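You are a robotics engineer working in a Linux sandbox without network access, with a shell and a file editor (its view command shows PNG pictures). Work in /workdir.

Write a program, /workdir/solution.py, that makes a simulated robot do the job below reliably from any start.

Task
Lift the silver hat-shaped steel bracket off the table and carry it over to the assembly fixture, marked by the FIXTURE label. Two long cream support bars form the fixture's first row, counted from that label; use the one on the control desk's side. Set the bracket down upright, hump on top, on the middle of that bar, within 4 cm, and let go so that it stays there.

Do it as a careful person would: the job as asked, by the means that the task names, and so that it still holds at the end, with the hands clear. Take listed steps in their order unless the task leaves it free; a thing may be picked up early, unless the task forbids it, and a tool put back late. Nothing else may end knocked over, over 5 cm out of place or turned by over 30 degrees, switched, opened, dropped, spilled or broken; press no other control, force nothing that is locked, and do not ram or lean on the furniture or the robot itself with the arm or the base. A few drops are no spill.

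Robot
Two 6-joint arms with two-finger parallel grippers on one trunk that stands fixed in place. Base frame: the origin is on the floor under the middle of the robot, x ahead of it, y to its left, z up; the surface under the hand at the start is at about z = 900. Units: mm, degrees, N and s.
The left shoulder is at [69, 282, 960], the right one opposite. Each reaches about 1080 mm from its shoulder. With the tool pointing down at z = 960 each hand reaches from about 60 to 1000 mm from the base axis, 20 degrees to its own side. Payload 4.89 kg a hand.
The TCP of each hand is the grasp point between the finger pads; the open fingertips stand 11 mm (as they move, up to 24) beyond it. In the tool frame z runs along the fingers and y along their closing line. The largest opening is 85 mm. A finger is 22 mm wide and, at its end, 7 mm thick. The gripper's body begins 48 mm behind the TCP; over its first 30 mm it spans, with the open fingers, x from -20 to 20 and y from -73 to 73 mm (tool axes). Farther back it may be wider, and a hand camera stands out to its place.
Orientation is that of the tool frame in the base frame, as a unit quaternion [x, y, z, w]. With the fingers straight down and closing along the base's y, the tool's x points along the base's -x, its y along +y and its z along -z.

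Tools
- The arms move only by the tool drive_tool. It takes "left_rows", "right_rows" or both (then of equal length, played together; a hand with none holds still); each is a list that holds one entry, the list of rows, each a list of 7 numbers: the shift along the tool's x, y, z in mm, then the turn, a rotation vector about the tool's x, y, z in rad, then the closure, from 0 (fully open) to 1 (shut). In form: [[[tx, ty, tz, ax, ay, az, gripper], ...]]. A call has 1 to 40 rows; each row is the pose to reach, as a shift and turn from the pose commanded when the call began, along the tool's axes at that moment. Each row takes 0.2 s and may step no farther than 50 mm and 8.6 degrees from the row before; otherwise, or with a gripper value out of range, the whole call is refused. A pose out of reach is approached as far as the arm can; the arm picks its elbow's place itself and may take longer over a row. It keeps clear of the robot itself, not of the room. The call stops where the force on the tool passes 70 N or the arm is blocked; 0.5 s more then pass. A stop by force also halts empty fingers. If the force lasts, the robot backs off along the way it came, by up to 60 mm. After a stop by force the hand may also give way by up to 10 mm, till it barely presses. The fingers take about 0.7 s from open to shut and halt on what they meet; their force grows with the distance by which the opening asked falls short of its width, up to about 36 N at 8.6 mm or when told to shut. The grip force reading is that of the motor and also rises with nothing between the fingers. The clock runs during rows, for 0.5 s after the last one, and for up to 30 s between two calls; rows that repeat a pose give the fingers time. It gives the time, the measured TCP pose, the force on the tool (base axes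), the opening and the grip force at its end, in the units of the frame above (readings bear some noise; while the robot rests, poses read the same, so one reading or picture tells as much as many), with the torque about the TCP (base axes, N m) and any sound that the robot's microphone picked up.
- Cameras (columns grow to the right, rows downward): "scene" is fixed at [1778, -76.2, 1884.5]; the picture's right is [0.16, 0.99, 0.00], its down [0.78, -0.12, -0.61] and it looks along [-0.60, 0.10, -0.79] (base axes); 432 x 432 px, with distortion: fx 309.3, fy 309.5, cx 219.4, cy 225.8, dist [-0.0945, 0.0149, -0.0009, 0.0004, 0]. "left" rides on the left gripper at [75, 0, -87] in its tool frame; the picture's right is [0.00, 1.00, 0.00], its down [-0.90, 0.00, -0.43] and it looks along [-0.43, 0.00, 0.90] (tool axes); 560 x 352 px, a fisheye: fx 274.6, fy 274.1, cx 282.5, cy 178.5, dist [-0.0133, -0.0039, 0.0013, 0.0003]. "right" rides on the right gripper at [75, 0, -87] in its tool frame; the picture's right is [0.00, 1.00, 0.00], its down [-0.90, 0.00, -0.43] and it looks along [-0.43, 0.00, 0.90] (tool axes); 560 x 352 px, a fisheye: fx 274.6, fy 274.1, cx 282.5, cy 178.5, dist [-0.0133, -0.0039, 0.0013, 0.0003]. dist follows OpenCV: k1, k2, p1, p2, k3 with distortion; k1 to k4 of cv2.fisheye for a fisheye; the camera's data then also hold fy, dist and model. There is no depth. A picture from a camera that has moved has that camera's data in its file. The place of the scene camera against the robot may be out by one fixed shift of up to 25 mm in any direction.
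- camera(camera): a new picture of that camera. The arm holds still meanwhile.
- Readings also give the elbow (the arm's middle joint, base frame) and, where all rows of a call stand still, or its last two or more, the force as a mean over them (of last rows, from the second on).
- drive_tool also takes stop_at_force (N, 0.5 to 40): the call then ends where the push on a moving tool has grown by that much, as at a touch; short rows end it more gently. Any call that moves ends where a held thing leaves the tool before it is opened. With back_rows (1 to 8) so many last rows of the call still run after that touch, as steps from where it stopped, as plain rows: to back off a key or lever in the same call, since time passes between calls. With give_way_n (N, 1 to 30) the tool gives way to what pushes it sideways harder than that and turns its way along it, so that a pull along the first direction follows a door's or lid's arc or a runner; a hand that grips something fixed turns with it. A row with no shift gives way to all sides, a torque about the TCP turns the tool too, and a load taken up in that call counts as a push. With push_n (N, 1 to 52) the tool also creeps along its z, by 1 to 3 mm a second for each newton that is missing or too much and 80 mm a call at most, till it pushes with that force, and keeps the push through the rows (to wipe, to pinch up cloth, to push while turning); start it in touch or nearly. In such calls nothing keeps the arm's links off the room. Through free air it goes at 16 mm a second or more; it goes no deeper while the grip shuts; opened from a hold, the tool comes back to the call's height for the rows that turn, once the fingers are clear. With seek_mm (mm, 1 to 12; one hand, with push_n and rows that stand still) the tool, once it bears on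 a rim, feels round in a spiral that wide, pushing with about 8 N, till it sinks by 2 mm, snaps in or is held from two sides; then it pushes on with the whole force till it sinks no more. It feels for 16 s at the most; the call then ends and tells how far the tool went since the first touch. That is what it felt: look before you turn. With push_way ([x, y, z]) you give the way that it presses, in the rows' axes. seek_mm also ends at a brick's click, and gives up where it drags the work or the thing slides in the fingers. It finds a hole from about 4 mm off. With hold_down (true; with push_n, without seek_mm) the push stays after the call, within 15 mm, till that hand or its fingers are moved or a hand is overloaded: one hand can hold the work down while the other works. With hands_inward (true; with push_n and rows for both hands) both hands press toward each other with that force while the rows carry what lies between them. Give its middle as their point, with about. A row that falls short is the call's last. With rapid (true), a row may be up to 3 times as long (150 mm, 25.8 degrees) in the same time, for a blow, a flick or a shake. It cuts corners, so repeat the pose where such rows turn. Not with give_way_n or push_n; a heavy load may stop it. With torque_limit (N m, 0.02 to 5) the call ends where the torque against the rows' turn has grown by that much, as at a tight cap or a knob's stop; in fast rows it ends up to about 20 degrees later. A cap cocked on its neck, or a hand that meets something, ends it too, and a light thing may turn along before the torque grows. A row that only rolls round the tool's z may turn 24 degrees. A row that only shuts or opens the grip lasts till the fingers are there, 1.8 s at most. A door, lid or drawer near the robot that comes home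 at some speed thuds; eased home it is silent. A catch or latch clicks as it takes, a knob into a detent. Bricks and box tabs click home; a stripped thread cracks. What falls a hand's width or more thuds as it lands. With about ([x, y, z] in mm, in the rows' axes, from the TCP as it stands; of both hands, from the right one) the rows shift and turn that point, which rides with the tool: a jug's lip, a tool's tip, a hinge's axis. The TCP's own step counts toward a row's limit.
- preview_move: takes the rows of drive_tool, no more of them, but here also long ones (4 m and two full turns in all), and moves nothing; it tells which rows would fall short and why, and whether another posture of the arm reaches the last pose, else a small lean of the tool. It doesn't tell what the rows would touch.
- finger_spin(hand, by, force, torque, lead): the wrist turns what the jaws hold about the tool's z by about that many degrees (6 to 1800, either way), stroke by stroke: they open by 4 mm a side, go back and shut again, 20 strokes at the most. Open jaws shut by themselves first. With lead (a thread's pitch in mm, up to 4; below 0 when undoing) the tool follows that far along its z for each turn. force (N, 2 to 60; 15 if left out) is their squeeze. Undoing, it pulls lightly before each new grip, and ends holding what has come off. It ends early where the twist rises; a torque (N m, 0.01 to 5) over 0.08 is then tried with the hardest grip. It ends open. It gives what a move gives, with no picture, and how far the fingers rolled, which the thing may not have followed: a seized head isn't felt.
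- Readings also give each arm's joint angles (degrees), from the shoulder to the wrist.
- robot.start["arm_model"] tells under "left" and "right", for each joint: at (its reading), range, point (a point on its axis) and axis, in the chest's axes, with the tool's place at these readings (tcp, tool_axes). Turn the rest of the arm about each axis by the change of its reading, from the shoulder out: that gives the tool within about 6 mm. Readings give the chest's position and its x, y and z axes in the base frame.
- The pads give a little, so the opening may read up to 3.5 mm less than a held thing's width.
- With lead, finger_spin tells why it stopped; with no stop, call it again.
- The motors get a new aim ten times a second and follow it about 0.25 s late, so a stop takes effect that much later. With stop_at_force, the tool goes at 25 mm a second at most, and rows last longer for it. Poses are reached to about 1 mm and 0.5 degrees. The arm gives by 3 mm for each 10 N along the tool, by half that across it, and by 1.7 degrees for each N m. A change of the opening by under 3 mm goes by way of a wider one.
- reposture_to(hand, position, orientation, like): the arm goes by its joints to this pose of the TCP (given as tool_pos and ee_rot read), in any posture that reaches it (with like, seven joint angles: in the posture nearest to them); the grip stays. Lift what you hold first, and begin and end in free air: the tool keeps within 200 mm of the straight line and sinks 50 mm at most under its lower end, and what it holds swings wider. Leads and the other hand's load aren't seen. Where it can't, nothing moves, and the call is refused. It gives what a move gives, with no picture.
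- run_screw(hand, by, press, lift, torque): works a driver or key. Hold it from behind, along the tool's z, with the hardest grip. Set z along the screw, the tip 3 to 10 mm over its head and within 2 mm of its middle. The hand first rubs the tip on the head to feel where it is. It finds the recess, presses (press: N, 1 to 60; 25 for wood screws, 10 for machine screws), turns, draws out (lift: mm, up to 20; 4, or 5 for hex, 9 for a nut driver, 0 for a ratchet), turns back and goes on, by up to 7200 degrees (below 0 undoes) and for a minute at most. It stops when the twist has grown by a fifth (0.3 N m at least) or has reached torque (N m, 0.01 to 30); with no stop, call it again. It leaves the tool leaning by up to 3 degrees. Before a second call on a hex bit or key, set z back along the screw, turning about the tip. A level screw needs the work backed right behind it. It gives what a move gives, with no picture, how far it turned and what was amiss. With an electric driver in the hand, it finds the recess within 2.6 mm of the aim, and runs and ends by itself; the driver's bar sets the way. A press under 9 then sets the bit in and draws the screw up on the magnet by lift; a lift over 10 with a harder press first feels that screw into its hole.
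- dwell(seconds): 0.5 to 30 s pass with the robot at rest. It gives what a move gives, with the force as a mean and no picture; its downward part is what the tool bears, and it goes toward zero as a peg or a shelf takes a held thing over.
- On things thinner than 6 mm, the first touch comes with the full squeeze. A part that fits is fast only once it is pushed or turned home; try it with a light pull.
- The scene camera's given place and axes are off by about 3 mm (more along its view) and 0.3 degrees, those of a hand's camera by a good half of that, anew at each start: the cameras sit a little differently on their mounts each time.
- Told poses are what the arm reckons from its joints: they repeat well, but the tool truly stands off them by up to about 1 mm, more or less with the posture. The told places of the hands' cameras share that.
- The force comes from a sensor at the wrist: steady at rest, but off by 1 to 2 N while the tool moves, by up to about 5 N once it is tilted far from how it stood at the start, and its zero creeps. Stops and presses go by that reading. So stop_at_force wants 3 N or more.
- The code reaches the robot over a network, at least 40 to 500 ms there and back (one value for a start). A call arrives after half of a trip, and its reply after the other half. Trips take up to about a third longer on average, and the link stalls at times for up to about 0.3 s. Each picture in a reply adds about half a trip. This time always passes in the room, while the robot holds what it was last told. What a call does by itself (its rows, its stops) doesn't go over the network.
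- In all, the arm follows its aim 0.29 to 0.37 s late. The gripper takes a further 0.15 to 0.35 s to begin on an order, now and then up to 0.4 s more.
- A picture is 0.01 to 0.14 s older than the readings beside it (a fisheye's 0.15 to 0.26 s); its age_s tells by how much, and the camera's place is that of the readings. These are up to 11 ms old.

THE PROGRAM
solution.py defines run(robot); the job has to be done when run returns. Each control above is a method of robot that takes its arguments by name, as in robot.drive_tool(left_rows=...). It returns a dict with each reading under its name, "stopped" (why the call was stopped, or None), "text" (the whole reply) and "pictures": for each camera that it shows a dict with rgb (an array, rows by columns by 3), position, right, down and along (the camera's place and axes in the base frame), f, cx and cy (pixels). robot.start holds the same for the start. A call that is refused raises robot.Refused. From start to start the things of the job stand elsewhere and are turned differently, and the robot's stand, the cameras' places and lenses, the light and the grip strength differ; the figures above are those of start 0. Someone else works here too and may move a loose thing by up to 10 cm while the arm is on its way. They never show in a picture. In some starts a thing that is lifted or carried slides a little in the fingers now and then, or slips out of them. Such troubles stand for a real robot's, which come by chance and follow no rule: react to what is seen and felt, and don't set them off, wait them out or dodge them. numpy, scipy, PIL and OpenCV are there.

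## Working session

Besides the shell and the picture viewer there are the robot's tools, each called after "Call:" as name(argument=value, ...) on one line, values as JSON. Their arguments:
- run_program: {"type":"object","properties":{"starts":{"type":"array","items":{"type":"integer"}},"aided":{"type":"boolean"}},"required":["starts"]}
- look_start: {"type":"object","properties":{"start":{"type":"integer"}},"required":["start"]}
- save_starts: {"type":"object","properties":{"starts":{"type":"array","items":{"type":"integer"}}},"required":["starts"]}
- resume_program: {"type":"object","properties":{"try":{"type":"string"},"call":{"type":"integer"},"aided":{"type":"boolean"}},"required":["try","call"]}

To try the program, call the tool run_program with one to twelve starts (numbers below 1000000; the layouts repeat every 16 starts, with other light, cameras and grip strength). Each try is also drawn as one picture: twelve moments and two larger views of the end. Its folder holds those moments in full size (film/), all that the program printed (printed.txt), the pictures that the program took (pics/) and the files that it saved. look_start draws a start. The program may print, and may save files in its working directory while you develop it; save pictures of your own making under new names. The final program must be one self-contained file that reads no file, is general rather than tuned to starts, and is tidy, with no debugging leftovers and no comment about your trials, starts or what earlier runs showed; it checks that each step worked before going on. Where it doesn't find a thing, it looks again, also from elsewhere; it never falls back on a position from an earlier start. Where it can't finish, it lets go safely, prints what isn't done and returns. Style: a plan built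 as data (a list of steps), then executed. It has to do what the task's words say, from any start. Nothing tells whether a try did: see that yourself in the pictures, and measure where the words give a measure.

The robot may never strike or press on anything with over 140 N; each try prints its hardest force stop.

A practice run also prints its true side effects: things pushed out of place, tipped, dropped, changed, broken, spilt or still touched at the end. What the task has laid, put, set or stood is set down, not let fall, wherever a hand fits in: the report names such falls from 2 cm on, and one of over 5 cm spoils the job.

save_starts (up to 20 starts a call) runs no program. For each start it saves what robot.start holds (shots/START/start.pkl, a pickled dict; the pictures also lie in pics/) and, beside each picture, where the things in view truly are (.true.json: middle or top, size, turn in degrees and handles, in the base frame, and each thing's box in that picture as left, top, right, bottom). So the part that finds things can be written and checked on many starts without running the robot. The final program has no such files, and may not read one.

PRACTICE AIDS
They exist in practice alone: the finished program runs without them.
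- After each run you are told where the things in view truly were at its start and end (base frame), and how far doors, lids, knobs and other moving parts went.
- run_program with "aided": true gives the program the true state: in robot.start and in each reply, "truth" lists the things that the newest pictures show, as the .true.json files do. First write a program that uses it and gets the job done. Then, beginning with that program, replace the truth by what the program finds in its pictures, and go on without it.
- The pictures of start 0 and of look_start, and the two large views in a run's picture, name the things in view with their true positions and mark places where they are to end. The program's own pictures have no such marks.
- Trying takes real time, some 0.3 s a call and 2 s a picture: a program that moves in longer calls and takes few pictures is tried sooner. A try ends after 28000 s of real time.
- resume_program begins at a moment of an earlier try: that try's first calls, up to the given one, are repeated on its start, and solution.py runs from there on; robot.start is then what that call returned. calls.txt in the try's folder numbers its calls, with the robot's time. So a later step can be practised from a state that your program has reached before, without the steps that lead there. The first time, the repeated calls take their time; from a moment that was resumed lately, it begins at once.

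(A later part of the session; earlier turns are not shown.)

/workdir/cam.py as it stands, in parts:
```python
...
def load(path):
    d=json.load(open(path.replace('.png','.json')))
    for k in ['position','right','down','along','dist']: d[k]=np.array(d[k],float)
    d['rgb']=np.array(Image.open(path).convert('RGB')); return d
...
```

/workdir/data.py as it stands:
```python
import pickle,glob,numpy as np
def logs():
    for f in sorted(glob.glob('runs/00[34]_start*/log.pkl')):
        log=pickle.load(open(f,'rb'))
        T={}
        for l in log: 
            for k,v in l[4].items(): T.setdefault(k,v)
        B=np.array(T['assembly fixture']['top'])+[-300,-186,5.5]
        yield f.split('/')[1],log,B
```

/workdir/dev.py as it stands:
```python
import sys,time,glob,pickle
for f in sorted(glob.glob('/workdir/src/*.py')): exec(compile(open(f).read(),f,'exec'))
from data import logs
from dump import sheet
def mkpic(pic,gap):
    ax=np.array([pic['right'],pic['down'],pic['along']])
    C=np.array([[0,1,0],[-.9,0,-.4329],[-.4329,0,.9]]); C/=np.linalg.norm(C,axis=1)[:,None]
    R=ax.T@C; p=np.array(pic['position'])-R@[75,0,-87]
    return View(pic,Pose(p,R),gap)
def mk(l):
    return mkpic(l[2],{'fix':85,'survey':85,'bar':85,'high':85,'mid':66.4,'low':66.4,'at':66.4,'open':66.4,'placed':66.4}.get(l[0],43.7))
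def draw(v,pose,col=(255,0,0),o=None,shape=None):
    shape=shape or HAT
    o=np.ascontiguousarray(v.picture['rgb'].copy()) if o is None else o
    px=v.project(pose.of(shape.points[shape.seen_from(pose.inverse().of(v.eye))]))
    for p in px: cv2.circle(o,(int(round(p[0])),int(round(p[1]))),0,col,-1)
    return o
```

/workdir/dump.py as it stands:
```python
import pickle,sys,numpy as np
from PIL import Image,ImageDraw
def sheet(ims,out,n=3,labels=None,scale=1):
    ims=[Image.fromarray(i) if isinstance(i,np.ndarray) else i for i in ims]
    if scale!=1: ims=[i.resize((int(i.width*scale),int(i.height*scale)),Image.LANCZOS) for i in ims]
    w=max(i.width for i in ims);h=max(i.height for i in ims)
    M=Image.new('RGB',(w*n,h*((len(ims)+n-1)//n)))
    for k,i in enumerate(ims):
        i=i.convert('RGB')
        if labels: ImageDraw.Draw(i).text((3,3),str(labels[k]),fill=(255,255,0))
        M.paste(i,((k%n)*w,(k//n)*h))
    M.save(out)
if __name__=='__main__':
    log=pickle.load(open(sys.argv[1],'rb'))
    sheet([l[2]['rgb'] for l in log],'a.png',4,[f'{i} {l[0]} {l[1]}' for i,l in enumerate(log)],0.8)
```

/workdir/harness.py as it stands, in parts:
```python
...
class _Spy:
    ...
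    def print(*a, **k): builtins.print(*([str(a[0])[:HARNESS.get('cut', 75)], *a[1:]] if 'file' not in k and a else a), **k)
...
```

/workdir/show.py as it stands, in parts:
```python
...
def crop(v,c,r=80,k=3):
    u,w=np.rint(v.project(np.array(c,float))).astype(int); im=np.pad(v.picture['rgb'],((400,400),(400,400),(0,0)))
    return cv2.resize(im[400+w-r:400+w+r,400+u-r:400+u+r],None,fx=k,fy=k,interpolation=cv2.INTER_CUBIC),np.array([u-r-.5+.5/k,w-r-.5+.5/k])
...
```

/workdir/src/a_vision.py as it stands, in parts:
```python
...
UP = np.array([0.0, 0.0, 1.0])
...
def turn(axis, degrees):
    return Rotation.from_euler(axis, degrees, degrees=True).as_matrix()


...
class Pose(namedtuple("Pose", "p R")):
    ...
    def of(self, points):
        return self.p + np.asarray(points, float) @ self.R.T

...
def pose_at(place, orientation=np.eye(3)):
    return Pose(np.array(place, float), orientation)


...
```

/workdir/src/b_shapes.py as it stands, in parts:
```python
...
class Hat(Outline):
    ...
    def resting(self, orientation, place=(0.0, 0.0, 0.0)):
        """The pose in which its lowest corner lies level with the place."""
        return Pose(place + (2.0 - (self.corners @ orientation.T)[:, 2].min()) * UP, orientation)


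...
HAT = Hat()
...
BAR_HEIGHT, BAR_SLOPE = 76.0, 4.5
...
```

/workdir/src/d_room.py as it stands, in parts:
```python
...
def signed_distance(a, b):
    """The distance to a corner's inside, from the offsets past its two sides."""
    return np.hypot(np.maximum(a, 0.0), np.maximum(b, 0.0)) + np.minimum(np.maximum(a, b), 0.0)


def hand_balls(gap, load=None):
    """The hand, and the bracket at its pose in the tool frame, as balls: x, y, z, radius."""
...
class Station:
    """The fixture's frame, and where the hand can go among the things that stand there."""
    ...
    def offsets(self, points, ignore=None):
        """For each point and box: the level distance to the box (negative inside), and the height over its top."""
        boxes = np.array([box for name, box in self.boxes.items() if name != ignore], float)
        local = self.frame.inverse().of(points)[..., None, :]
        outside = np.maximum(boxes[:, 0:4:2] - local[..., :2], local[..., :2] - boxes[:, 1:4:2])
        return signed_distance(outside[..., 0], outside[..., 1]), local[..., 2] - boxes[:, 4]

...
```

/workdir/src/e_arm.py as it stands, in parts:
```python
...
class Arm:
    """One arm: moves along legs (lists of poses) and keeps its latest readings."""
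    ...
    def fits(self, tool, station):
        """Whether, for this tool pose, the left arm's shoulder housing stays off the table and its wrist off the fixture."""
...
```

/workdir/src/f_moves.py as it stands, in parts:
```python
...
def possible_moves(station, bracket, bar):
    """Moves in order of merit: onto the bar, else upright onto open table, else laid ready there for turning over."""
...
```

Call:
run_program(starts=[902012,902013,902014,902015,260000,260001,260002,260003,64004,64007,64010,64011])

```text
start 902012: the program ran to its end; ended at 86 s after 65 calls; force stops 0; side effects: none; picture: runs/021_start902012/film.png
truly, at the start (base frame, mm): silver hat bracket middle [511.0, -34.0, 911.0], turned -75.0 degrees; assembly fixture top [1120.0, 230.0, 970.0], turned -90.0 degrees; fixture clamp switch middle [583.0, -240.0, 988.0], turned to 0.0 degrees (shut 0.0, open 90.0); gun test button middle [583.0, -340.0, 983.0], slid to -0.0 (shut 0.0, open 4.0); black hat bracket middle [410.0, -133.0, 911.0], turned -90.0 degrees; main switch middle [675.0, -240.0, 988.0], turned to 90.0 degrees (shut 0.0, open 90.0); far clamp switch middle [675.0, -340.0, 988.0], turned to 90.0 degrees (shut 0.0, open 90.0); reset button middle [583.0, -440.0, 983.0], slid to -0.0 (shut 0.0, open 4.0); front right clamp arm middle [820.0, -133.0, 1136.0], turned to 115.0 degrees (shut 0.0, open 115.0); emergency stop button middle [675.0, -440.0, 1001.0], slid to 0.0 (shut 0.0, open 8.0); air valve lever middle [630.0, -541.0, 1069.0], turned to 90.0 degrees (shut 0.0, open 90.0)
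truly, at the end (base frame, mm): silver hat bracket middle [820.0, 47.0, 987.0], turned -90.0 degrees; assembly fixture top [1120.0, 230.0, 970.0], turned -90.0 degrees; front right clamp arm middle [820.0, -133.0, 1136.0], turned to 115.0 degrees (shut 0.0, open 115.0); black hat bracket middle [410.0, -133.0, 911.0], turned -90.0 degrees
truly, parts that move: fixture clamp switch turns from 0 (shut) to 90 (open) degrees: 0 at the start, 0 to 0 on the way, 0 at the end; gun test button slides from 0 (shut) to 4 (open) mm: -0 at the start, -0 to -0 on the way, -0 at the end; main switch turns from 0 (shut) to 90 (open) degrees: 90 at the start, 90 to 90 on the way, 90 at the end; far clamp switch turns from 0 (shut) to 90 (open) degrees: 90 at the start, 90 to 90 on the way, 90 at the end; reset button slides from 0 (shut) to 4 (open) mm: -0 at the start, -0 to -0 on the way, -0 at the end; front right clamp arm turns from 0 (shut) to 115 (open) degrees: 115 at the start, 115 to 115 on the way, 115 at the end; emergency stop button slides from 0 (shut) to 8 (open) mm: 0 at the start, 0 to 0 on the way, 0 at the end; air valve lever turns from 0 (shut) to 90 (open) degrees: 90 at the start, 90 to 90 on the way, 90 at the end
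see that the hand has room: the bracket first had to be drawn out of a tight place
The bracket stands upright on the bar, 2 mm from its middle.
Done.

start 902013: the program ran to its end; ended at 166 s after 121 calls; force stops 0; side effects: none; picture: runs/021_start902013/film.png
truly, at the start (base frame, mm): silver hat bracket middle [263.0, 1.0, 911.0], turned -96.0 degrees; assembly fixture top [1020.0, 130.0, 970.0], turned -90.0 degrees; front right clamp arm middle [720.0, -233.0, 1136.0], turned to 115.0 degrees (shut 0.0, open 115.0); fixture clamp switch middle [483.0, -340.0, 988.0], turned to 0.0 degrees (shut 0.0, open 90.0); main switch middle [575.0, -340.0, 988.0], turned to 90.0 degrees (shut 0.0, open 90.0); far clamp switch middle [575.0, -440.0, 988.0], turned to 90.0 degrees (shut 0.0, open 90.0); gun test button middle [483.0, -440.0, 983.0], slid to -0.0 (shut 0.0, open 4.0); front left clamp arm middle [720.0, 492.0, 1136.0], turned to 115.0 degrees (shut 0.0, open 115.0); black hat bracket middle [310.0, -127.0, 911.0], turned -90.0 degrees; emergency stop button middle [575.0, -540.0, 1001.0], slid to 0.0 (shut 0.0, open 8.0); reset button middle [483.0, -540.0, 983.0], slid to -0.0 (shut 0.0, open 4.0)
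truly, at the end (base frame, mm): silver hat bracket middle [719.0, -55.0, 987.0], turned -90.0 degrees; assembly fixture top [1020.0, 130.0, 970.0], turned -90.0 degrees; black hat bracket middle [310.0, -127.0, 911.0], turned -90.0 degrees; front right clamp arm middle [720.0, -233.0, 1136.0], turned to 115.0 degrees (shut 0.0, open 115.0)
truly, parts that move: front right clamp arm turns from 0 (shut) to 115 (open) degrees: 115 at the start, 115 to 115 on the way, 115 at the end; fixture clamp switch turns from 0 (shut) to 90 (open) degrees: 0 at the start, 0 to 0 on the way, 0 at the end; main switch turns from 0 (shut) to 90 (open) degrees: 90 at the start, 90 to 90 on the way, 90 at the end; far clamp switch turns from 0 (shut) to 90 (open) degrees: 90 at the start, 90 to 90 on the way, 90 at the end; gun test button slides from 0 (shut) to 4 (open) mm: -0 at the start, -0 to -0 on the way, -0 at the end; front left clamp arm turns from 0 (shut) to 115 (open) degrees: 115 at the start, 115 to 115 on the way, 115 at the end; emergency stop button slides from 0 (shut) to 8 (open) mm: 0 at the start, 0 to 0 on the way, 0 at the end; reset button slides from 0 (shut) to 4 (open) mm: -0 at the start, -0 to -0 on the way, -0 at the end
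reach for the bracket: the bracket is no longer where it was
carry the bracket: stopped in row 7 (left hand): the held thing left the tool; the commanded pose is now the measured one
carry the bracket: stopped in row 9 (left hand): the held thing left the tool; the commanded pose is now the measured one
carry the bracket: stopped in row 7 (left hand): the held thing left the tool; the commanded pose is now the measured one
The bracket stands upright on the bar, 1 mm from its middle.
Done.

start 902014: the program ran to its end; ended at 217 s after 144 calls; force stops 0; side effects: none; picture: runs/021_start902014/film.png
truly, at the start (base frame, mm): silver hat bracket middle [240.0, -1.0, 911.0], turned -129.0 degrees; assembly fixture top [1020.0, 180.0, 970.0], turned -90.0 degrees; front right clamp arm middle [720.0, -183.0, 1136.0], turned to 115.0 degrees (shut 0.0, open 115.0); fixture clamp switch middle [483.0, -290.0, 988.0], turned to 0.0 degrees (shut 0.0, open 90.0); main switch middle [575.0, -290.0, 988.0], turned to 90.0 degrees (shut 0.0, open 90.0); gun test button middle [483.0, -390.0, 983.0], slid to -0.0 (shut 0.0, open 4.0); far clamp switch middle [575.0, -390.0, 988.0], turned to 90.0 degrees (shut 0.0, open 90.0); black hat bracket middle [385.0, -120.0, 911.0], turned -90.0 degrees; emergency stop button middle [575.0, -490.0, 1001.0], slid to 0.0 (shut 0.0, open 8.0); reset button middle [483.0, -490.0, 983.0], slid to -0.0 (shut 0.0, open 4.0); air valve lever middle [530.0, -591.0, 1069.0], turned to 90.0 degrees (shut 0.0, open 90.0); sponge middle [850.0, -320.0, 916.0]
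truly, at the end (base frame, mm): silver hat bracket middle [720.0, -4.0, 987.0], turned 90.0 degrees; assembly fixture top [1020.0, 180.0, 970.0], turned -90.0 degrees; black hat bracket middle [385.0, -120.0, 911.0], turned -90.0 degrees; front right clamp arm middle [720.0, -183.0, 1136.0], turned to 115.0 degrees (shut 0.0, open 115.0)
truly, parts that move: front right clamp arm turns from 0 (shut) to 115 (open) degrees: 115 at the start, 115 to 115 on the way, 115 at the end; fixture clamp switch turns from 0 (shut) to 90 (open) degrees: 0 at the start, 0 to 0 on the way, 0 at the end; main switch turns from 0 (shut) to 90 (open) degrees: 90 at the start, 90 to 90 on the way, 90 at the end; gun test button slides from 0 (shut) to 4 (open) mm: -0 at the start, -0 to -0 on the way, -0 at the end; far clamp switch turns from 0 (shut) to 90 (open) degrees: 90 at the start, 90 to 90 on the way, 90 at the end; emergency stop button slides from 0 (shut) to 8 (open) mm: 0 at the start, 0 to 0 on the way, 0 at the end; reset button slides from 0 (shut) to 4 (open) mm: -0 at the start, -0 to -0 on the way, -0 at the end; air valve lever turns from 0 (shut) to 90 (open) degrees: 90 at the start, 90 to 90 on the way, 90 at the end
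reach for the bracket: the bracket is no longer where it was
carry the bracket: stopped in row 2 (left hand): the held thing left the tool; the commanded pose is now the measured one
carry the bracket: stopped in row 2 (left hand): the held thing left the tool; the commanded pose is now the measured one
carry the bracket: stopped in row 16 (left hand): the held thing left the tool; the commanded pose is now the measured one
carry the bracket: stopped in row 8 (left hand): the held thing left the tool; the commanded pose is now the measured one
The bracket stands upright on the bar, 1 mm from its middle.
Done.

start 902015: the program ran to its end; ended at 78 s after 59 calls; force stops 0; side effects: none; picture: runs/021_start902015/film.png
truly, at the start (base frame, mm): silver hat bracket middle [322.0, 53.0, 911.0], turned -168.0 degrees; assembly fixture top [1020.0, 80.0, 970.0], turned -90.0 degrees; black hat bracket middle [388.0, -220.0, 911.0], turned -90.0 degrees; front right clamp arm middle [720.0, -282.0, 1136.0], turned to 115.0 degrees (shut 0.0, open 115.0); fixture clamp switch middle [483.0, -390.0, 988.0], turned to 0.0 degrees (shut 0.0, open 90.0); main switch middle [575.0, -390.0, 988.0], turned to 90.0 degrees (shut 0.0, open 90.0); front left clamp arm middle [720.0, 442.0, 1136.0], turned to 115.0 degrees (shut 0.0, open 115.0); gun test button middle [483.0, -490.0, 983.0], slid to -0.0 (shut 0.0, open 4.0); far clamp switch middle [575.0, -490.0, 988.0], turned to 90.0 degrees (shut 0.0, open 90.0)
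truly, at the end (base frame, mm): silver hat bracket middle [718.0, -104.0, 987.0], turned -90.0 degrees; assembly fixture top [1020.0, 80.0, 970.0], turned -90.0 degrees; black hat bracket middle [388.0, -220.0, 911.0], turned -90.0 degrees; front right clamp arm middle [720.0, -282.0, 1136.0], turned to 115.0 degrees (shut 0.0, open 115.0)
truly, parts that move: front right clamp arm turns from 0 (shut) to 115 (open) degrees: 115 at the start, 115 to 115 on the way, 115 at the end; fixture clamp switch turns from 0 (shut) to 90 (open) degrees: 0 at the start, 0 to 0 on the way, 0 at the end; main switch turns from 0 (shut) to 90 (open) degrees: 90 at the start, 90 to 90 on the way, 90 at the end; front left clamp arm turns from 0 (shut) to 115 (open) degrees: 115 at the start, 115 to 115 on the way, 115 at the end; gun test button slides from 0 (shut) to 4 (open) mm: -0 at the start, -0 to -0 on the way, -0 at the end; far clamp switch turns from 0 (shut) to 90 (open) degrees: 90 at the start, 90 to 90 on the way, 90 at the end; middle right clamp arm turns from 0 (shut) to 115 (open) degrees: 115 at the start, 115 to 115 on the way, 115 at the end
reach for the bracket: the bracket is no longer where it was
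The bracket stands upright on the bar, 2 mm from its middle.
Done.

start 260000: the program ran to its end; ended at 80 s after 59 calls; force stops 0; side effects: none; picture: runs/021_start260000/film.png
truly, at the start (base frame, mm): silver hat bracket middle [400.0, 250.0, 911.0], turned 5.0 degrees; assembly fixture top [1070.0, 180.0, 970.0], turned -90.0 degrees; black hat bracket middle [360.0, -37.0, 911.0], turned -90.0 degrees; fixture clamp switch middle [533.0, -290.0, 988.0], turned to 0.0 degrees (shut 0.0, open 90.0); main switch middle [625.0, -290.0, 988.0], turned to 90.0 degrees (shut 0.0, open 90.0); front right clamp arm middle [770.0, -182.0, 1136.0], turned to 115.0 degrees (shut 0.0, open 115.0); gun test button middle [533.0, -390.0, 983.0], slid to -0.0 (shut 0.0, open 4.0); far clamp switch middle [625.0, -390.0, 988.0], turned to 90.0 degrees (shut 0.0, open 90.0); front left clamp arm middle [770.0, 542.0, 1136.0], turned to 115.0 degrees (shut 0.0, open 115.0)
truly, at the end (base frame, mm): silver hat bracket middle [771.0, -7.0, 987.0], turned -90.0 degrees; assembly fixture top [1070.0, 180.0, 970.0], turned -90.0 degrees; black hat bracket middle [360.0, -37.0, 911.0], turned -90.0 degrees; front right clamp arm middle [770.0, -182.0, 1136.0], turned to 115.0 degrees (shut 0.0, open 115.0)
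truly, parts that move: fixture clamp switch turns from 0 (shut) to 90 (open) degrees: 0 at the start, 0 to 0 on the way, 0 at the end; main switch turns from 0 (shut) to 90 (open) degrees: 90 at the start, 90 to 90 on the way, 90 at the end; front right clamp arm turns from 0 (shut) to 115 (open) degrees: 115 at the start, 115 to 115 on the way, 115 at the end; gun test button slides from 0 (shut) to 4 (open) mm: -0 at the start, -0 to -0 on the way, -0 at the end; far clamp switch turns from 0 (shut) to 90 (open) degrees: 90 at the start, 90 to 90 on the way, 90 at the end; front left clamp arm turns from 0 (shut) to 115 (open) degrees: 115 at the start, 115 to 115 on the way, 115 at the end; emergency stop button slides from 0 (shut) to 8 (open) mm: 0 at the start, 0 to 0 on the way, 0 at the end; reset button slides from 0 (shut) to 4 (open) mm: -0 at the start, -0 to -0 on the way, -0 at the end
reach for the bracket: the bracket is no longer where it was
The bracket stands upright on the bar, 2 mm from its middle.
Done.

start 260001: the program ran to its end; ended at 73 s after 43 calls; force stops 0; side effects: none; picture: runs/021_start260001/film.png
truly, at the start (base frame, mm): silver hat bracket middle [297.0, 197.0, 911.0], turned -76.0 degrees; assembly fixture top [1070.0, 180.0, 970.0], turned -90.0 degrees; black hat bracket middle [360.0, -60.0, 911.0], turned -90.0 degrees; fixture clamp switch middle [533.0, -290.0, 988.0], turned to 0.0 degrees (shut 0.0, open 90.0); front left clamp arm middle [770.0, 542.0, 1136.0], turned to 115.0 degrees (shut 0.0, open 115.0); main switch middle [625.0, -290.0, 988.0], turned to 90.0 degrees (shut 0.0, open 90.0); gun test button middle [533.0, -390.0, 983.0], slid to -0.0 (shut 0.0, open 4.0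); front right clamp arm middle [770.0, -182.0, 1136.0], turned to 115.0 degrees (shut 0.0, open 115.0)
truly, at the end (base frame, mm): silver hat bracket middle [770.0, -4.0, 987.0], turned -90.0 degrees; assembly fixture top [1070.0, 180.0, 970.0], turned -90.0 degrees; black hat bracket middle [360.0, -60.0, 911.0], turned -90.0 degrees; front right clamp arm middle [770.0, -182.0, 1136.0], turned to 115.0 degrees (shut 0.0, open 115.0)
truly, parts that move: fixture clamp switch turns from 0 (shut) to 90 (open) degrees: 0 at the start, 0 to 0 on the way, 0 at the end; front left clamp arm turns from 0 (shut) to 115 (open) degrees: 115 at the start, 115 to 115 on the way, 115 at the end; main switch turns from 0 (shut) to 90 (open) degrees: 90 at the start, 90 to 90 on the way, 90 at the end; gun test button slides from 0 (shut) to 4 (open) mm: -0 at the start, -0 to -0 on the way, -0 at the end; front right clamp arm turns from 0 (shut) to 115 (open) degrees: 115 at the start, 115 to 115 on the way, 115 at the end; far clamp switch turns from 0 (shut) to 90 (open) degrees: 90 at the start, 90 to 90 on the way, 90 at the end; emergency stop button slides from 0 (shut) to 8 (open) mm: 0 at the start, 0 to 0 on the way, 0 at the end; reset button slides from 0 (shut) to 4 (open) mm: -0 at the start, -0 to -0 on the way, -0 at the end
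The bracket stands upright on the bar, 0 mm from its middle.
Done.

start 260002: the program ran to its end; ended at 77 s after 43 calls; force stops 0; side effects: none; picture: runs/021_start260002/film.png
truly, at the start (base frame, mm): silver hat bracket middle [401.0, -93.0, 911.0], turned -91.0 degrees; assembly fixture top [1020.0, 80.0, 970.0], turned -90.0 degrees; fixture clamp switch middle [483.0, -390.0, 988.0], turned to 0.0 degrees (shut 0.0, open 90.0); front right clamp arm middle [720.0, -282.0, 1136.0], turned to 115.0 degrees (shut 0.0, open 115.0); main switch middle [575.0, -390.0, 988.0], turned to 90.0 degrees (shut 0.0, open 90.0); gun test button middle [483.0, -490.0, 983.0], slid to -0.0 (shut 0.0, open 4.0); far clamp switch middle [575.0, -490.0, 988.0], turned to 90.0 degrees (shut 0.0, open 90.0); black hat bracket middle [369.0, -220.0, 911.0], turned -90.0 degrees; reset button middle [483.0, -590.0, 983.0], slid to -0.0 (shut 0.0, open 4.0); emergency stop button middle [575.0, -590.0, 1001.0], slid to 0.0 (shut 0.0, open 8.0); air valve lever middle [530.0, -691.0, 1069.0], turned to 90.0 degrees (shut 0.0, open 90.0); front left clamp arm middle [720.0, 442.0, 1136.0], turned to 115.0 degrees (shut 0.0, open 115.0)
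truly, at the end (base frame, mm): silver hat bracket middle [721.0, -105.0, 987.0], turned -90.0 degrees; assembly fixture top [1020.0, 80.0, 970.0], turned -90.0 degrees; black hat bracket middle [369.0, -220.0, 911.0], turned -90.0 degrees; front right clamp arm middle [720.0, -282.0, 1136.0], turned to 115.0 degrees (shut 0.0, open 115.0)
truly, parts that move: fixture clamp switch turns from 0 (shut) to 90 (open) degrees: 0 at the start, 0 to 0 on the way, 0 at the end; front right clamp arm turns from 0 (shut) to 115 (open) degrees: 115 at the start, 115 to 115 on the way, 115 at the end; main switch turns from 0 (shut) to 90 (open) degrees: 90 at the start, 90 to 90 on the way, 90 at the end; gun test button slides from 0 (shut) to 4 (open) mm: -0 at the start, -0 to -0 on the way, -0 at the end; far clamp switch turns from 0 (shut) to 90 (open) degrees: 90 at the start, 90 to 90 on the way, 90 at the end; reset button slides from 0 (shut) to 4 (open) mm: -0 at the start, -0 to -0 on the way, -0 at the end; emergency stop button slides from 0 (shut) to 8 (open) mm: 0 at the start, 0 to 0 on the way, 0 at the end; air valve lever turns from 0 (shut) to 90 (open) degrees: 90 at the start, 90 to 90 on the way, 90 at the end
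The bracket stands upright on the bar, 0 mm from its middle.
Done.

start 260003: the program ran to its end; ended at 135 s after 100 calls; force stops 0; side effects: none; picture: runs/021_start260003/film.png
truly, at the start (base frame, mm): silver hat bracket middle [303.0, -37.0, 911.0], turned -115.0 degrees; assembly fixture top [1020.0, 130.0, 970.0], turned -90.0 degrees; front right clamp arm middle [720.0, -233.0, 1136.0], turned to 115.0 degrees (shut 0.0, open 115.0); fixture clamp switch middle [483.0, -340.0, 988.0], turned to 0.0 degrees (shut 0.0, open 90.0); main switch middle [575.0, -340.0, 988.0], turned to 90.0 degrees (shut 0.0, open 90.0); gun test button middle [483.0, -440.0, 983.0], slid to -0.0 (shut 0.0, open 4.0); far clamp switch middle [575.0, -440.0, 988.0], turned to 90.0 degrees (shut 0.0, open 90.0); front left clamp arm middle [720.0, 492.0, 1136.0], turned to 115.0 degrees (shut 0.0, open 115.0); emergency stop button middle [575.0, -540.0, 1001.0], slid to 0.0 (shut 0.0, open 8.0); black hat bracket middle [310.0, -237.0, 911.0], turned -90.0 degrees; reset button middle [483.0, -540.0, 983.0], slid to -0.0 (shut 0.0, open 4.0); air valve lever middle [530.0, -641.0, 1069.0], turned to 90.0 degrees (shut 0.0, open 90.0)
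truly, at the end (base frame, mm): silver hat bracket middle [719.0, -54.0, 987.0], turned -90.0 degrees; assembly fixture top [1020.0, 130.0, 970.0], turned -90.0 degrees; front right clamp arm middle [720.0, -233.0, 1136.0], turned to 115.0 degrees (shut 0.0, open 115.0); black hat bracket middle [310.0, -237.0, 911.0], turned -90.0 degrees
truly, parts that move: front right clamp arm turns from 0 (shut) to 115 (open) degrees: 115 at the start, 115 to 115 on the way, 115 at the end; fixture clamp switch turns from 0 (shut) to 90 (open) degrees: 0 at the start, 0 to 0 on the way, 0 at the end; main switch turns from 0 (shut) to 90 (open) degrees: 90 at the start, 90 to 90 on the way, 90 at the end; gun test button slides from 0 (shut) to 4 (open) mm: -0 at the start, -0 to -0 on the way, -0 at the end; far clamp switch turns from 0 (shut) to 90 (open) degrees: 90 at the start, 90 to 90 on the way, 90 at the end; front left clamp arm turns from 0 (shut) to 115 (open) degrees: 115 at the start, 115 to 115 on the way, 115 at the end; emergency stop button slides from 0 (shut) to 8 (open) mm: 0 at the start, 0 to 0 on the way, 0 at the end; reset button slides from 0 (shut) to 4 (open) mm: -0 at the start, -0 to -0 on the way, -0 at the end
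reach for the bracket: the bracket is no longer where it was
carry the bracket: stopped in row 7 (left hand): the held thing left the tool; the commanded pose is now the measured one
carry the bracket: stopped in row 8 (left hand): the held thing left the tool; the commanded pose is now the measured one
The bracket stands upright on the bar, 2 mm from its middle.
Done.

start 64004: the program ran to its end; ended at 89 s after 64 calls; force stops 0; side effects: none; picture: runs/021_start64004/film.png
truly, at the start (base frame, mm): silver hat bracket middle [225.0, 8.0, 911.0], turned -108.0 degrees; assembly fixture top [1020.0, 130.0, 970.0], turned -90.0 degrees; fixture clamp switch middle [483.0, -340.0, 988.0], turned to 0.0 degrees (shut 0.0, open 90.0); front right clamp arm middle [720.0, -233.0, 1136.0], turned to 115.0 degrees (shut 0.0, open 115.0); main switch middle [575.0, -340.0, 988.0], turned to 90.0 degrees (shut 0.0, open 90.0); gun test button middle [483.0, -440.0, 983.0], slid to -0.0 (shut 0.0, open 4.0); far clamp switch middle [575.0, -440.0, 988.0], turned to 90.0 degrees (shut 0.0, open 90.0); black hat bracket middle [310.0, -243.0, 911.0], turned -90.0 degrees; emergency stop button middle [575.0, -540.0, 1001.0], slid to 0.0 (shut 0.0, open 8.0); reset button middle [483.0, -540.0, 983.0], slid to -0.0 (shut 0.0, open 4.0); air valve lever middle [530.0, -641.0, 1069.0], turned to 90.0 degrees (shut 0.0, open 90.0); front left clamp arm middle [720.0, 492.0, 1136.0], turned to 115.0 degrees (shut 0.0, open 115.0)
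truly, at the end (base frame, mm): silver hat bracket middle [720.0, -57.0, 987.0], turned -90.0 degrees; assembly fixture top [1020.0, 130.0, 970.0], turned -90.0 degrees; front right clamp arm middle [720.0, -233.0, 1136.0], turned to 115.0 degrees (shut 0.0, open 115.0); black hat bracket middle [310.0, -243.0, 911.0], turned -90.0 degrees
truly, parts that move: fixture clamp switch turns from 0 (shut) to 90 (open) degrees: 0 at the start, 0 to 0 on the way, 0 at the end; front right clamp arm turns from 0 (shut) to 115 (open) degrees: 115 at the start, 115 to 115 on the way, 115 at the end; main switch turns from 0 (shut) to 90 (open) degrees: 90 at the start, 90 to 90 on the way, 90 at the end; gun test button slides from 0 (shut) to 4 (open) mm: -0 at the start, -0 to -0 on the way, -0 at the end; far clamp switch turns from 0 (shut) to 90 (open) degrees: 90 at the start, 90 to 90 on the way, 90 at the end; emergency stop button slides from 0 (shut) to 8 (open) mm: 0 at the start, 0 to 0 on the way, 0 at the end; reset button slides from 0 (shut) to 4 (open) mm: -0 at the start, -0 to -0 on the way, -0 at the end; air valve lever turns from 0 (shut) to 90 (open) degrees: 90 at the start, 90 to 90 on the way, 90 at the end
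carry the bracket: stopped in row 10 (left hand): the held thing left the tool; the commanded pose is now the measured one
The bracket stands upright on the bar, 2 mm from its middle.
Done.

start 64007: the program ran to its end; ended at 58 s after 43 calls; force stops 0; side effects: none; picture: runs/021_start64007/film.png
truly, at the start (base frame, mm): silver hat bracket middle [414.0, 7.0, 911.0], turned 149.0 degrees; assembly fixture top [1020.0, 130.0, 970.0], turned -90.0 degrees; front right clamp arm middle [720.0, -233.0, 1136.0], turned to 115.0 degrees (shut 0.0, open 115.0); fixture clamp switch middle [483.0, -340.0, 988.0], turned to 0.0 degrees (shut 0.0, open 90.0); main switch middle [575.0, -340.0, 988.0], turned to 90.0 degrees (shut 0.0, open 90.0); gun test button middle [483.0, -440.0, 983.0], slid to -0.0 (shut 0.0, open 4.0); far clamp switch middle [575.0, -440.0, 988.0], turned to 90.0 degrees (shut 0.0, open 90.0); emergency stop button middle [575.0, -540.0, 1001.0], slid to 0.0 (shut 0.0, open 8.0); front left clamp arm middle [720.0, 492.0, 1136.0], turned to 115.0 degrees (shut 0.0, open 115.0); reset button middle [483.0, -540.0, 983.0], slid to -0.0 (shut 0.0, open 4.0); black hat bracket middle [310.0, -39.0, 911.0], turned -90.0 degrees; air valve lever middle [530.0, -641.0, 1069.0], turned to 90.0 degrees (shut 0.0, open 90.0)
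truly, at the end (base frame, mm): silver hat bracket middle [720.0, -55.0, 987.0], turned 90.0 degrees; assembly fixture top [1020.0, 130.0, 970.0], turned -90.0 degrees; black hat bracket middle [310.0, -39.0, 911.0], turned -90.0 degrees; front right clamp arm middle [720.0, -233.0, 1136.0], turned to 115.0 degrees (shut 0.0, open 115.0)
truly, parts that move: front right clamp arm turns from 0 (shut) to 115 (open) degrees: 115 at the start, 115 to 115 on the way, 115 at the end; fixture clamp switch turns from 0 (shut) to 90 (open) degrees: 0 at the start, 0 to 0 on the way, 0 at the end; main switch turns from 0 (shut) to 90 (open) degrees: 90 at the start, 90 to 90 on the way, 90 at the end; gun test button slides from 0 (shut) to 4 (open) mm: -0 at the start, -0 to -0 on the way, -0 at the end; far clamp switch turns from 0 (shut) to 90 (open) degrees: 90 at the start, 90 to 90 on the way, 90 at the end; emergency stop button slides from 0 (shut) to 8 (open) mm: 0 at the start, 0 to 0 on the way, 0 at the end; front left clamp arm turns from 0 (shut) to 115 (open) degrees: 115 at the start, 115 to 115 on the way, 115 at the end; reset button slides from 0 (shut) to 4 (open) mm: -0 at the start, -0 to -0 on the way, -0 at the end
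The bracket stands upright on the bar, 2 mm from its middle.
Done.

start 64010: the program ran to its end; ended at 57 s after 43 calls; force stops 0; side effects: none; picture: runs/021_start64010/film.png
truly, at the start (base frame, mm): silver hat bracket middle [370.0, 76.0, 911.0], turned -39.0 degrees; assembly fixture top [1020.0, 130.0, 970.0], turned -90.0 degrees; black hat bracket middle [310.0, -32.0, 911.0], turned -90.0 degrees; fixture clamp switch middle [483.0, -340.0, 988.0], turned to 0.0 degrees (shut 0.0, open 90.0); front right clamp arm middle [720.0, -233.0, 1136.0], turned to 115.0 degrees (shut 0.0, open 115.0); main switch middle [575.0, -340.0, 988.0], turned to 90.0 degrees (shut 0.0, open 90.0); gun test button middle [483.0, -440.0, 983.0], slid to -0.0 (shut 0.0, open 4.0); front left clamp arm middle [720.0, 492.0, 1136.0], turned to 115.0 degrees (shut 0.0, open 115.0)
truly, at the end (base frame, mm): silver hat bracket middle [720.0, -52.0, 987.0], turned -90.0 degrees; assembly fixture top [1020.0, 130.0, 970.0], turned -90.0 degrees; black hat bracket middle [310.0, -32.0, 911.0], turned -90.0 degrees; front right clamp arm middle [720.0, -233.0, 1136.0], turned to 115.0 degrees (shut 0.0, open 115.0)
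truly, parts that move: fixture clamp switch turns from 0 (shut) to 90 (open) degrees: 0 at the start, 0 to 0 on the way, 0 at the end; front right clamp arm turns from 0 (shut) to 115 (open) degrees: 115 at the start, 115 to 115 on the way, 115 at the end; main switch turns from 0 (shut) to 90 (open) degrees: 90 at the start, 90 to 90 on the way, 90 at the end; gun test button slides from 0 (shut) to 4 (open) mm: -0 at the start, -0 to -0 on the way, -0 at the end; front left clamp arm turns from 0 (shut) to 115 (open) degrees: 115 at the start, 115 to 115 on the way, 115 at the end; far clamp switch turns from 0 (shut) to 90 (open) degrees: 90 at the start, 90 to 90 on the way, 90 at the end; emergency stop button slides from 0 (shut) to 8 (open) mm: 0 at the start, 0 to 0 on the way, 0 at the end; middle right clamp arm turns from 0 (shut) to 115 (open) degrees: 115 at the start, 115 to 115 on the way, 115 at the end
The bracket stands upright on the bar, 1 mm from its middle.
Done.

start 64011: the program ran to its end; ended at 60 s after 43 calls; force stops 0; side effects: none; picture: runs/021_start64011/film.png
truly, at the start (base frame, mm): silver hat bracket middle [355.0, -81.0, 911.0], turned 161.0 degrees; assembly fixture top [1020.0, 130.0, 970.0], turned -90.0 degrees; fixture clamp switch middle [483.0, -340.0, 988.0], turned to 0.0 degrees (shut 0.0, open 90.0); main switch middle [575.0, -340.0, 988.0], turned to 90.0 degrees (shut 0.0, open 90.0); gun test button middle [483.0, -440.0, 983.0], slid to -0.0 (shut 0.0, open 4.0); far clamp switch middle [575.0, -440.0, 988.0], turned to 90.0 degrees (shut 0.0, open 90.0); front right clamp arm middle [720.0, -232.0, 1136.0], turned to 115.0 degrees (shut 0.0, open 115.0); reset button middle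 [483.0, -540.0, 983.0], slid to -0.0 (shut 0.0, open 4.0); emergency stop button middle [575.0, -540.0, 1001.0], slid to 0.0 (shut 0.0, open 8.0); air valve lever middle [530.0, -641.0, 1069.0], turned to 90.0 degrees (shut 0.0, open 90.0); black hat bracket middle [232.0, -170.0, 911.0], turned -90.0 degrees; gauge needle middle [488.0, -736.0, 1032.0], turned to 27.1 degrees (shut -135.0, open 135.0)
truly, at the end (base frame, mm): silver hat bracket middle [717.0, -54.0, 987.0], turned 91.0 degrees; assembly fixture top [1020.0, 130.0, 970.0], turned -90.0 degrees; front right clamp arm middle [720.0, -232.0, 1136.0], turned to 115.0 degrees (shut 0.0, open 115.0); black hat bracket middle [232.0, -170.0, 911.0], turned -90.0 degrees
truly, parts that move: fixture clamp switch turns from 0 (shut) to 90 (open) degrees: 0 at the start, 0 to 0 on the way, 0 at the end; main switch turns from 0 (shut) to 90 (open) degrees: 90 at the start, 90 to 90 on the way, 90 at the end; gun test button slides from 0 (shut) to 4 (open) mm: -0 at the start, -0 to -0 on the way, -0 at the end; far clamp switch turns from 0 (shut) to 90 (open) degrees: 90 at the start, 90 to 90 on the way, 90 at the end; front right clamp arm turns from 0 (shut) to 115 (open) degrees: 115 at the start, 115 to 115 on the way, 115 at the end; reset button slides from 0 (shut) to 4 (open) mm: -0 at the start, -0 to -0 on the way, -0 at the end; emergency stop button slides from 0 (shut) to 8 (open) mm: 0 at the start, 0 to 0 on the way, 0 at the end; air valve lever turns from 0 (shut) to 90 (open) degrees: 90 at the start, 90 to 90 on the way, 90 at the end
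The bracket stands upright on the bar, 3 mm from its middle.
Done.
```

```bash
cd /workdir && ls runs/021_start902012/pics | grep png | tr '\n' ' '; cat runs/021_start902012/calls.txt | cut -c1-110 | sed -n 18,48p; python - <<'E'
import glob,json,re,cv2,numpy as np
from PIL import Image,ImageDraw
import solution as S
tiles=[];slips={};moved=0
for d in sorted(glob.glob('runs/019_*')+glob.glob('runs/020_*')+glob.glob('runs/021_*')):
    t=open(d+'/printed.txt').read(); n=t.count('left the tool'); moved+='no longer' in t
    if n: slips[d[14:]]=n
    f=sorted(glob.glob(d+'/pics/*left.png'))[-2]
    im=Image.open(f).convert('RGB').crop((180,110,385,270)); ImageDraw.Draw(im).text((2,2),d[14:],fill=(255,255,0)); tiles.append(im)
W=Image.new('RGB',(205*6,160*6))
for i,t in enumerate(tiles): W.paste(t,(205*(i%6),160*(i//6)))
W.save('final_sheet.png'); print(len(tiles),slips,len(slips),sum(slips.values()),moved)
fs=sorted(glob.glob('runs/021_start902012/pics/*left.png'))[5:11]
W=Image.new('RGB',(420*3,264*2))
for i,f in enumerate(fs): W.paste(Image.open(f).convert('RGB').resize((420,264)),(420*(i%3),264*(i//3)))
W.save('drag_sheet.png')
E
```

```text
000_left.png 000_right.png 000_scene.png 002_left.png 003_right.png 005_left.png 006_right.png 011_left.png 015_left.png 018_left.png 022_left.png 025_left.png 028_left.png 032_left.png 036_left.png 039_left.png 048_left.png 052_left.png 055_left.png 059_left.png 062_left.png 064_left.png 073_left.png 077_left.png 18 21.8 s drive_tool
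19 21.9 s camera
20 22.0 s preview_move
21 24.0 s drive_tool
22 24.1 s camera
23 24.3 s preview_move
24 26.1 s drive_tool
25 26.2 s camera
26 28.2 s preview_move
27 30.2 s drive_tool
28 30.3 s camera
29 30.4 s preview_move
30 33.2 s drive_tool
31 33.3 s camera
32 33.5 s preview_move
33 36.2 s drive_tool
34 36.4 s camera
35 39.1 s preview_move
36 41.7 s drive_tool
37 46.1 s drive_tool
38 47.3 s drive_tool
39 47.4 s preview_move
40 50.1 s drive_tool
41 50.3 s camera
42 50.5 s preview_move
43 53.3 s drive_tool
44 53.4 s camera
45 53.5 s preview_move
46 56.3 s drive_tool
47 56.4 s camera
48 58.8 s preview_move
36 {'103': 1, '107': 2, '109': 2, '111': 1, '77012': 2, '260003': 2, '64004': 1, '902013': 3, '902014': 4} 9 18 13
```

View /workdir/final_sheet.png

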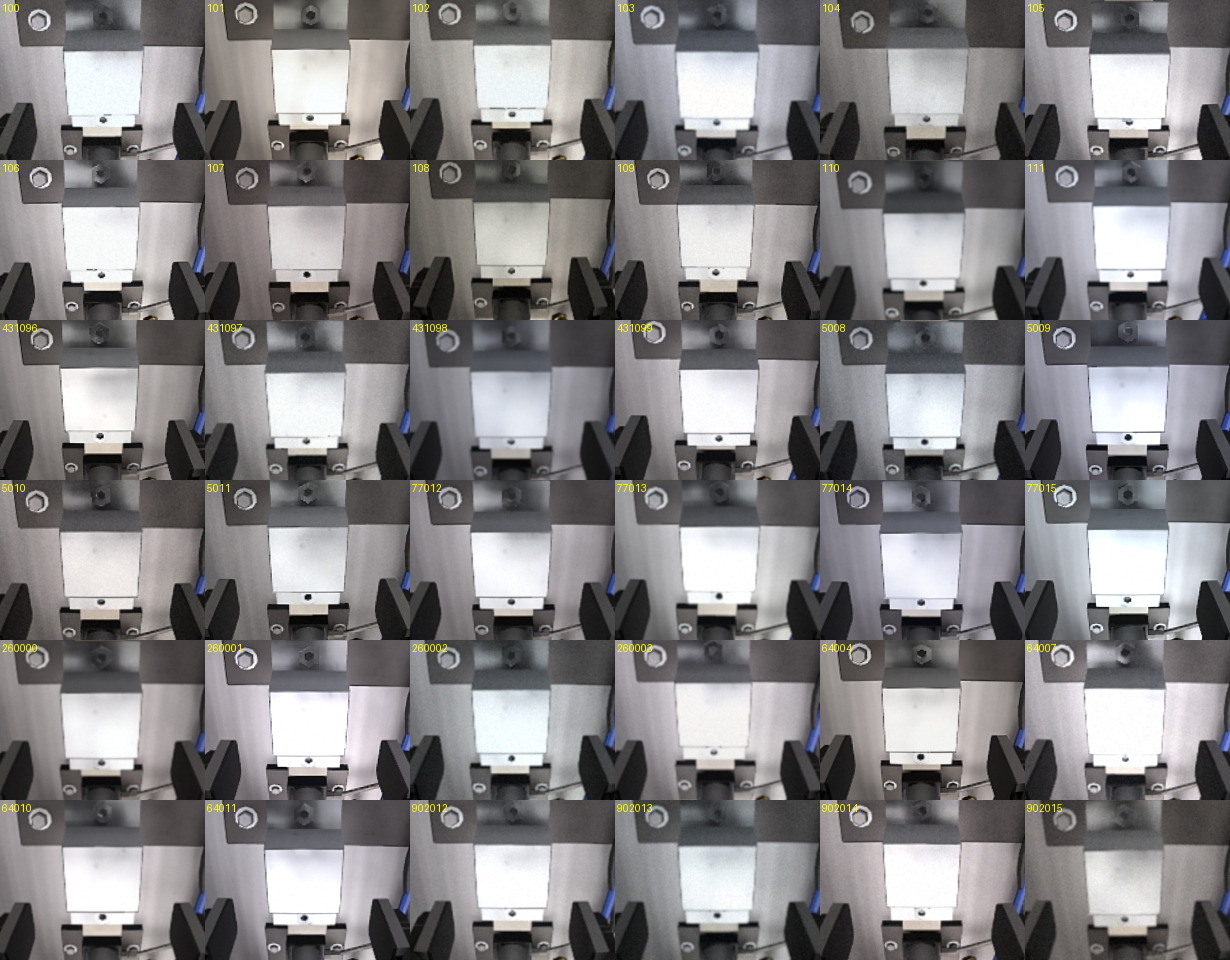

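View /workdir/drag_sheet.png

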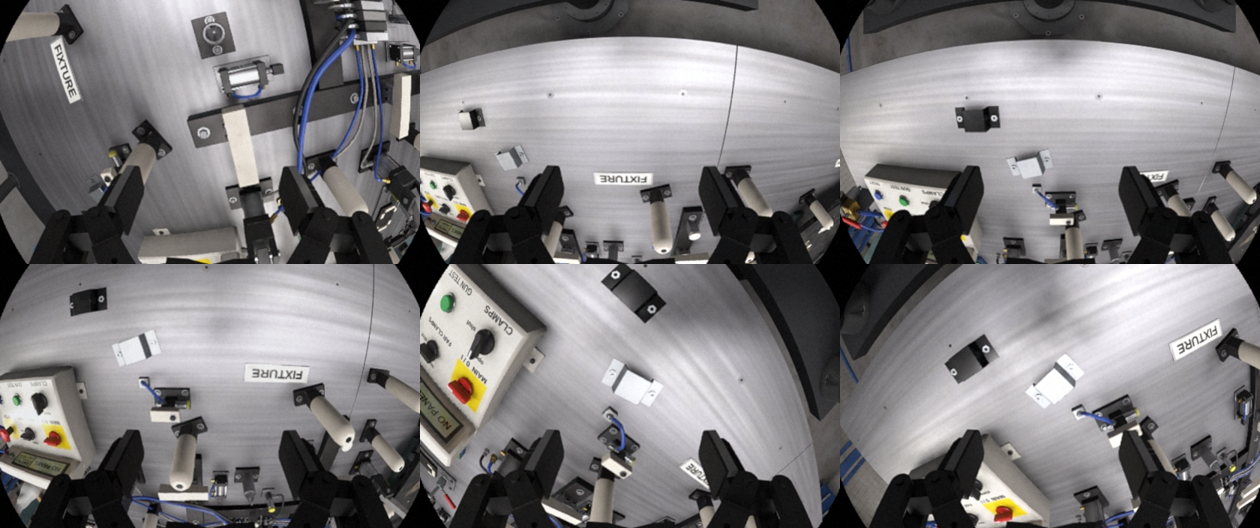

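```bash
cd /workdir && python - <<'E'
from dev import *
import json
st=Station(np.array([820.,44,976]),0)
bar=st.frame@pose_at(BAR_HEIGHT*UP,turn('z',90)@turn('y',BAR_SLOPE))
class R: start=pickle.load(open('shots/12/start.pkl','rb'))
arm=Arm(R,'left')
for dx in (-3,0,2,4):
  for dy in (-3,0,3):
    b=HAT.resting(turn('z',-75),np.array([511.+dx,-34+dy,900]))
    ms=[m for m in possible_moves(st,b,bar) if arm.fits(b@m.grasp.pose,st) and arm.fits(m.goal,st)]
    m=ms[0]; t=b@m.grasp.pose; balls=hand_balls(m.grasp.opening)
    d=signed_distance(*st.offsets(t.of(balls[:,:3])))-balls[:,3:]
    i,j=np.unravel_index(d.argmin(),d.shape)
    print(dx,dy,len(ms),m.onto_bar,round(m.grasp.cost),m.grasp.opening,round(d.min(),1),list(st.boxes)[j],balls[i], 'min cost',round(min(x.grasp.cost for x in ms)))
E
ls shots | head -40 | tr '\n' ' '
```

```text
-3 -3 751 True 59 56.0 2.2 sensor lead [  0.  41. -36.  17.] min cost 21
-3 0 737 True 59 56.0 2.2 sensor lead [  0.  41. -36.  17.] min cost 30
-3 3 714 True 59 56.0 2.2 sensor lead [  0.  41. -36.  17.] min cost 35
0 -3 625 True 110 56.0 0.3 sensor lead [  0.  41. -36.  17.] min cost 26
0 0 589 True 110 56.0 0.3 sensor lead [  0.  41. -36.  17.] min cost 35
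0 3 552 True 110 56.0 0.3 sensor lead [  0.  41. -36.  17.] min cost 35
2 -3 562 True 182 56.0 -0.8 sensor lead [  0.  41. -36.  17.] min cost 30
2 0 525 True 182 56.0 -0.8 sensor lead [  0.  41. -36.  17.] min cost 35
2 3 512 True 182 56.0 -0.8 sensor lead [  0.  41. -36.  17.] min cost 35
4 -3 502 False 32 66.0 5.0 sensor lead [ 4. 39.  0.  8.] min cost 32
4 0 465 False 40 74.0 40.9 sensor lead [  0. -15. -72.  24.] min cost 35
4 3 425 False 40 74.0 40.2 sensor lead [  0. -15. -72.  24.] min cost 35
0 1 10 11 12 13 14 15 2 3 4 5 6 7 8 9 
```

```bash
cd /workdir && md5sum solution.py && head -8 solution.py && tail -25 solution.py && grep -nic "harness\|pickle\|truth\|debug" solution.py
```

```text
746e580030d32049f98289ee4e209490  solution.py
"""Set the silver hat bracket upright on the middle of the fixture's first-row support bar on the desk's side.

The hand cameras find the label, the bars, the desk and the bracket by their outlines. The left hand takes the
bracket across its width, carries it low over the table and sets it down by touch. PLAN, at the end, lists the
steps; each checks its own result and names the step to go back to, so a bracket that has been moved or has
slipped is looked for again and, if need be, stood upright first. Units are mm, degrees and N, in the base frame.
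"""

    return None


def run(robot):
    job = Job(robot)
    names, setbacks = [step.name for step in PLAN], Counter()
    index = 0
    while index < len(PLAN):
        step = PLAN[index]
        reason = attempt(robot, step.act, job)
        if reason is None:
            index += 1
            continue
        print(f"{step.name}: {reason}")
        for _ in range(3):
            if attempt(robot, Job.free_hand, job) is None:
                break
        index = names.index(step.back_to)
        setbacks[step.name] += 1
        if setbacks[step.name] > step.patience:
            if job.station:
                attempt(robot, Job.withdraw, job)
            print("Not done: " + "; ".join(names[index:]) + ".")
            return
    print("Done.")
0
```

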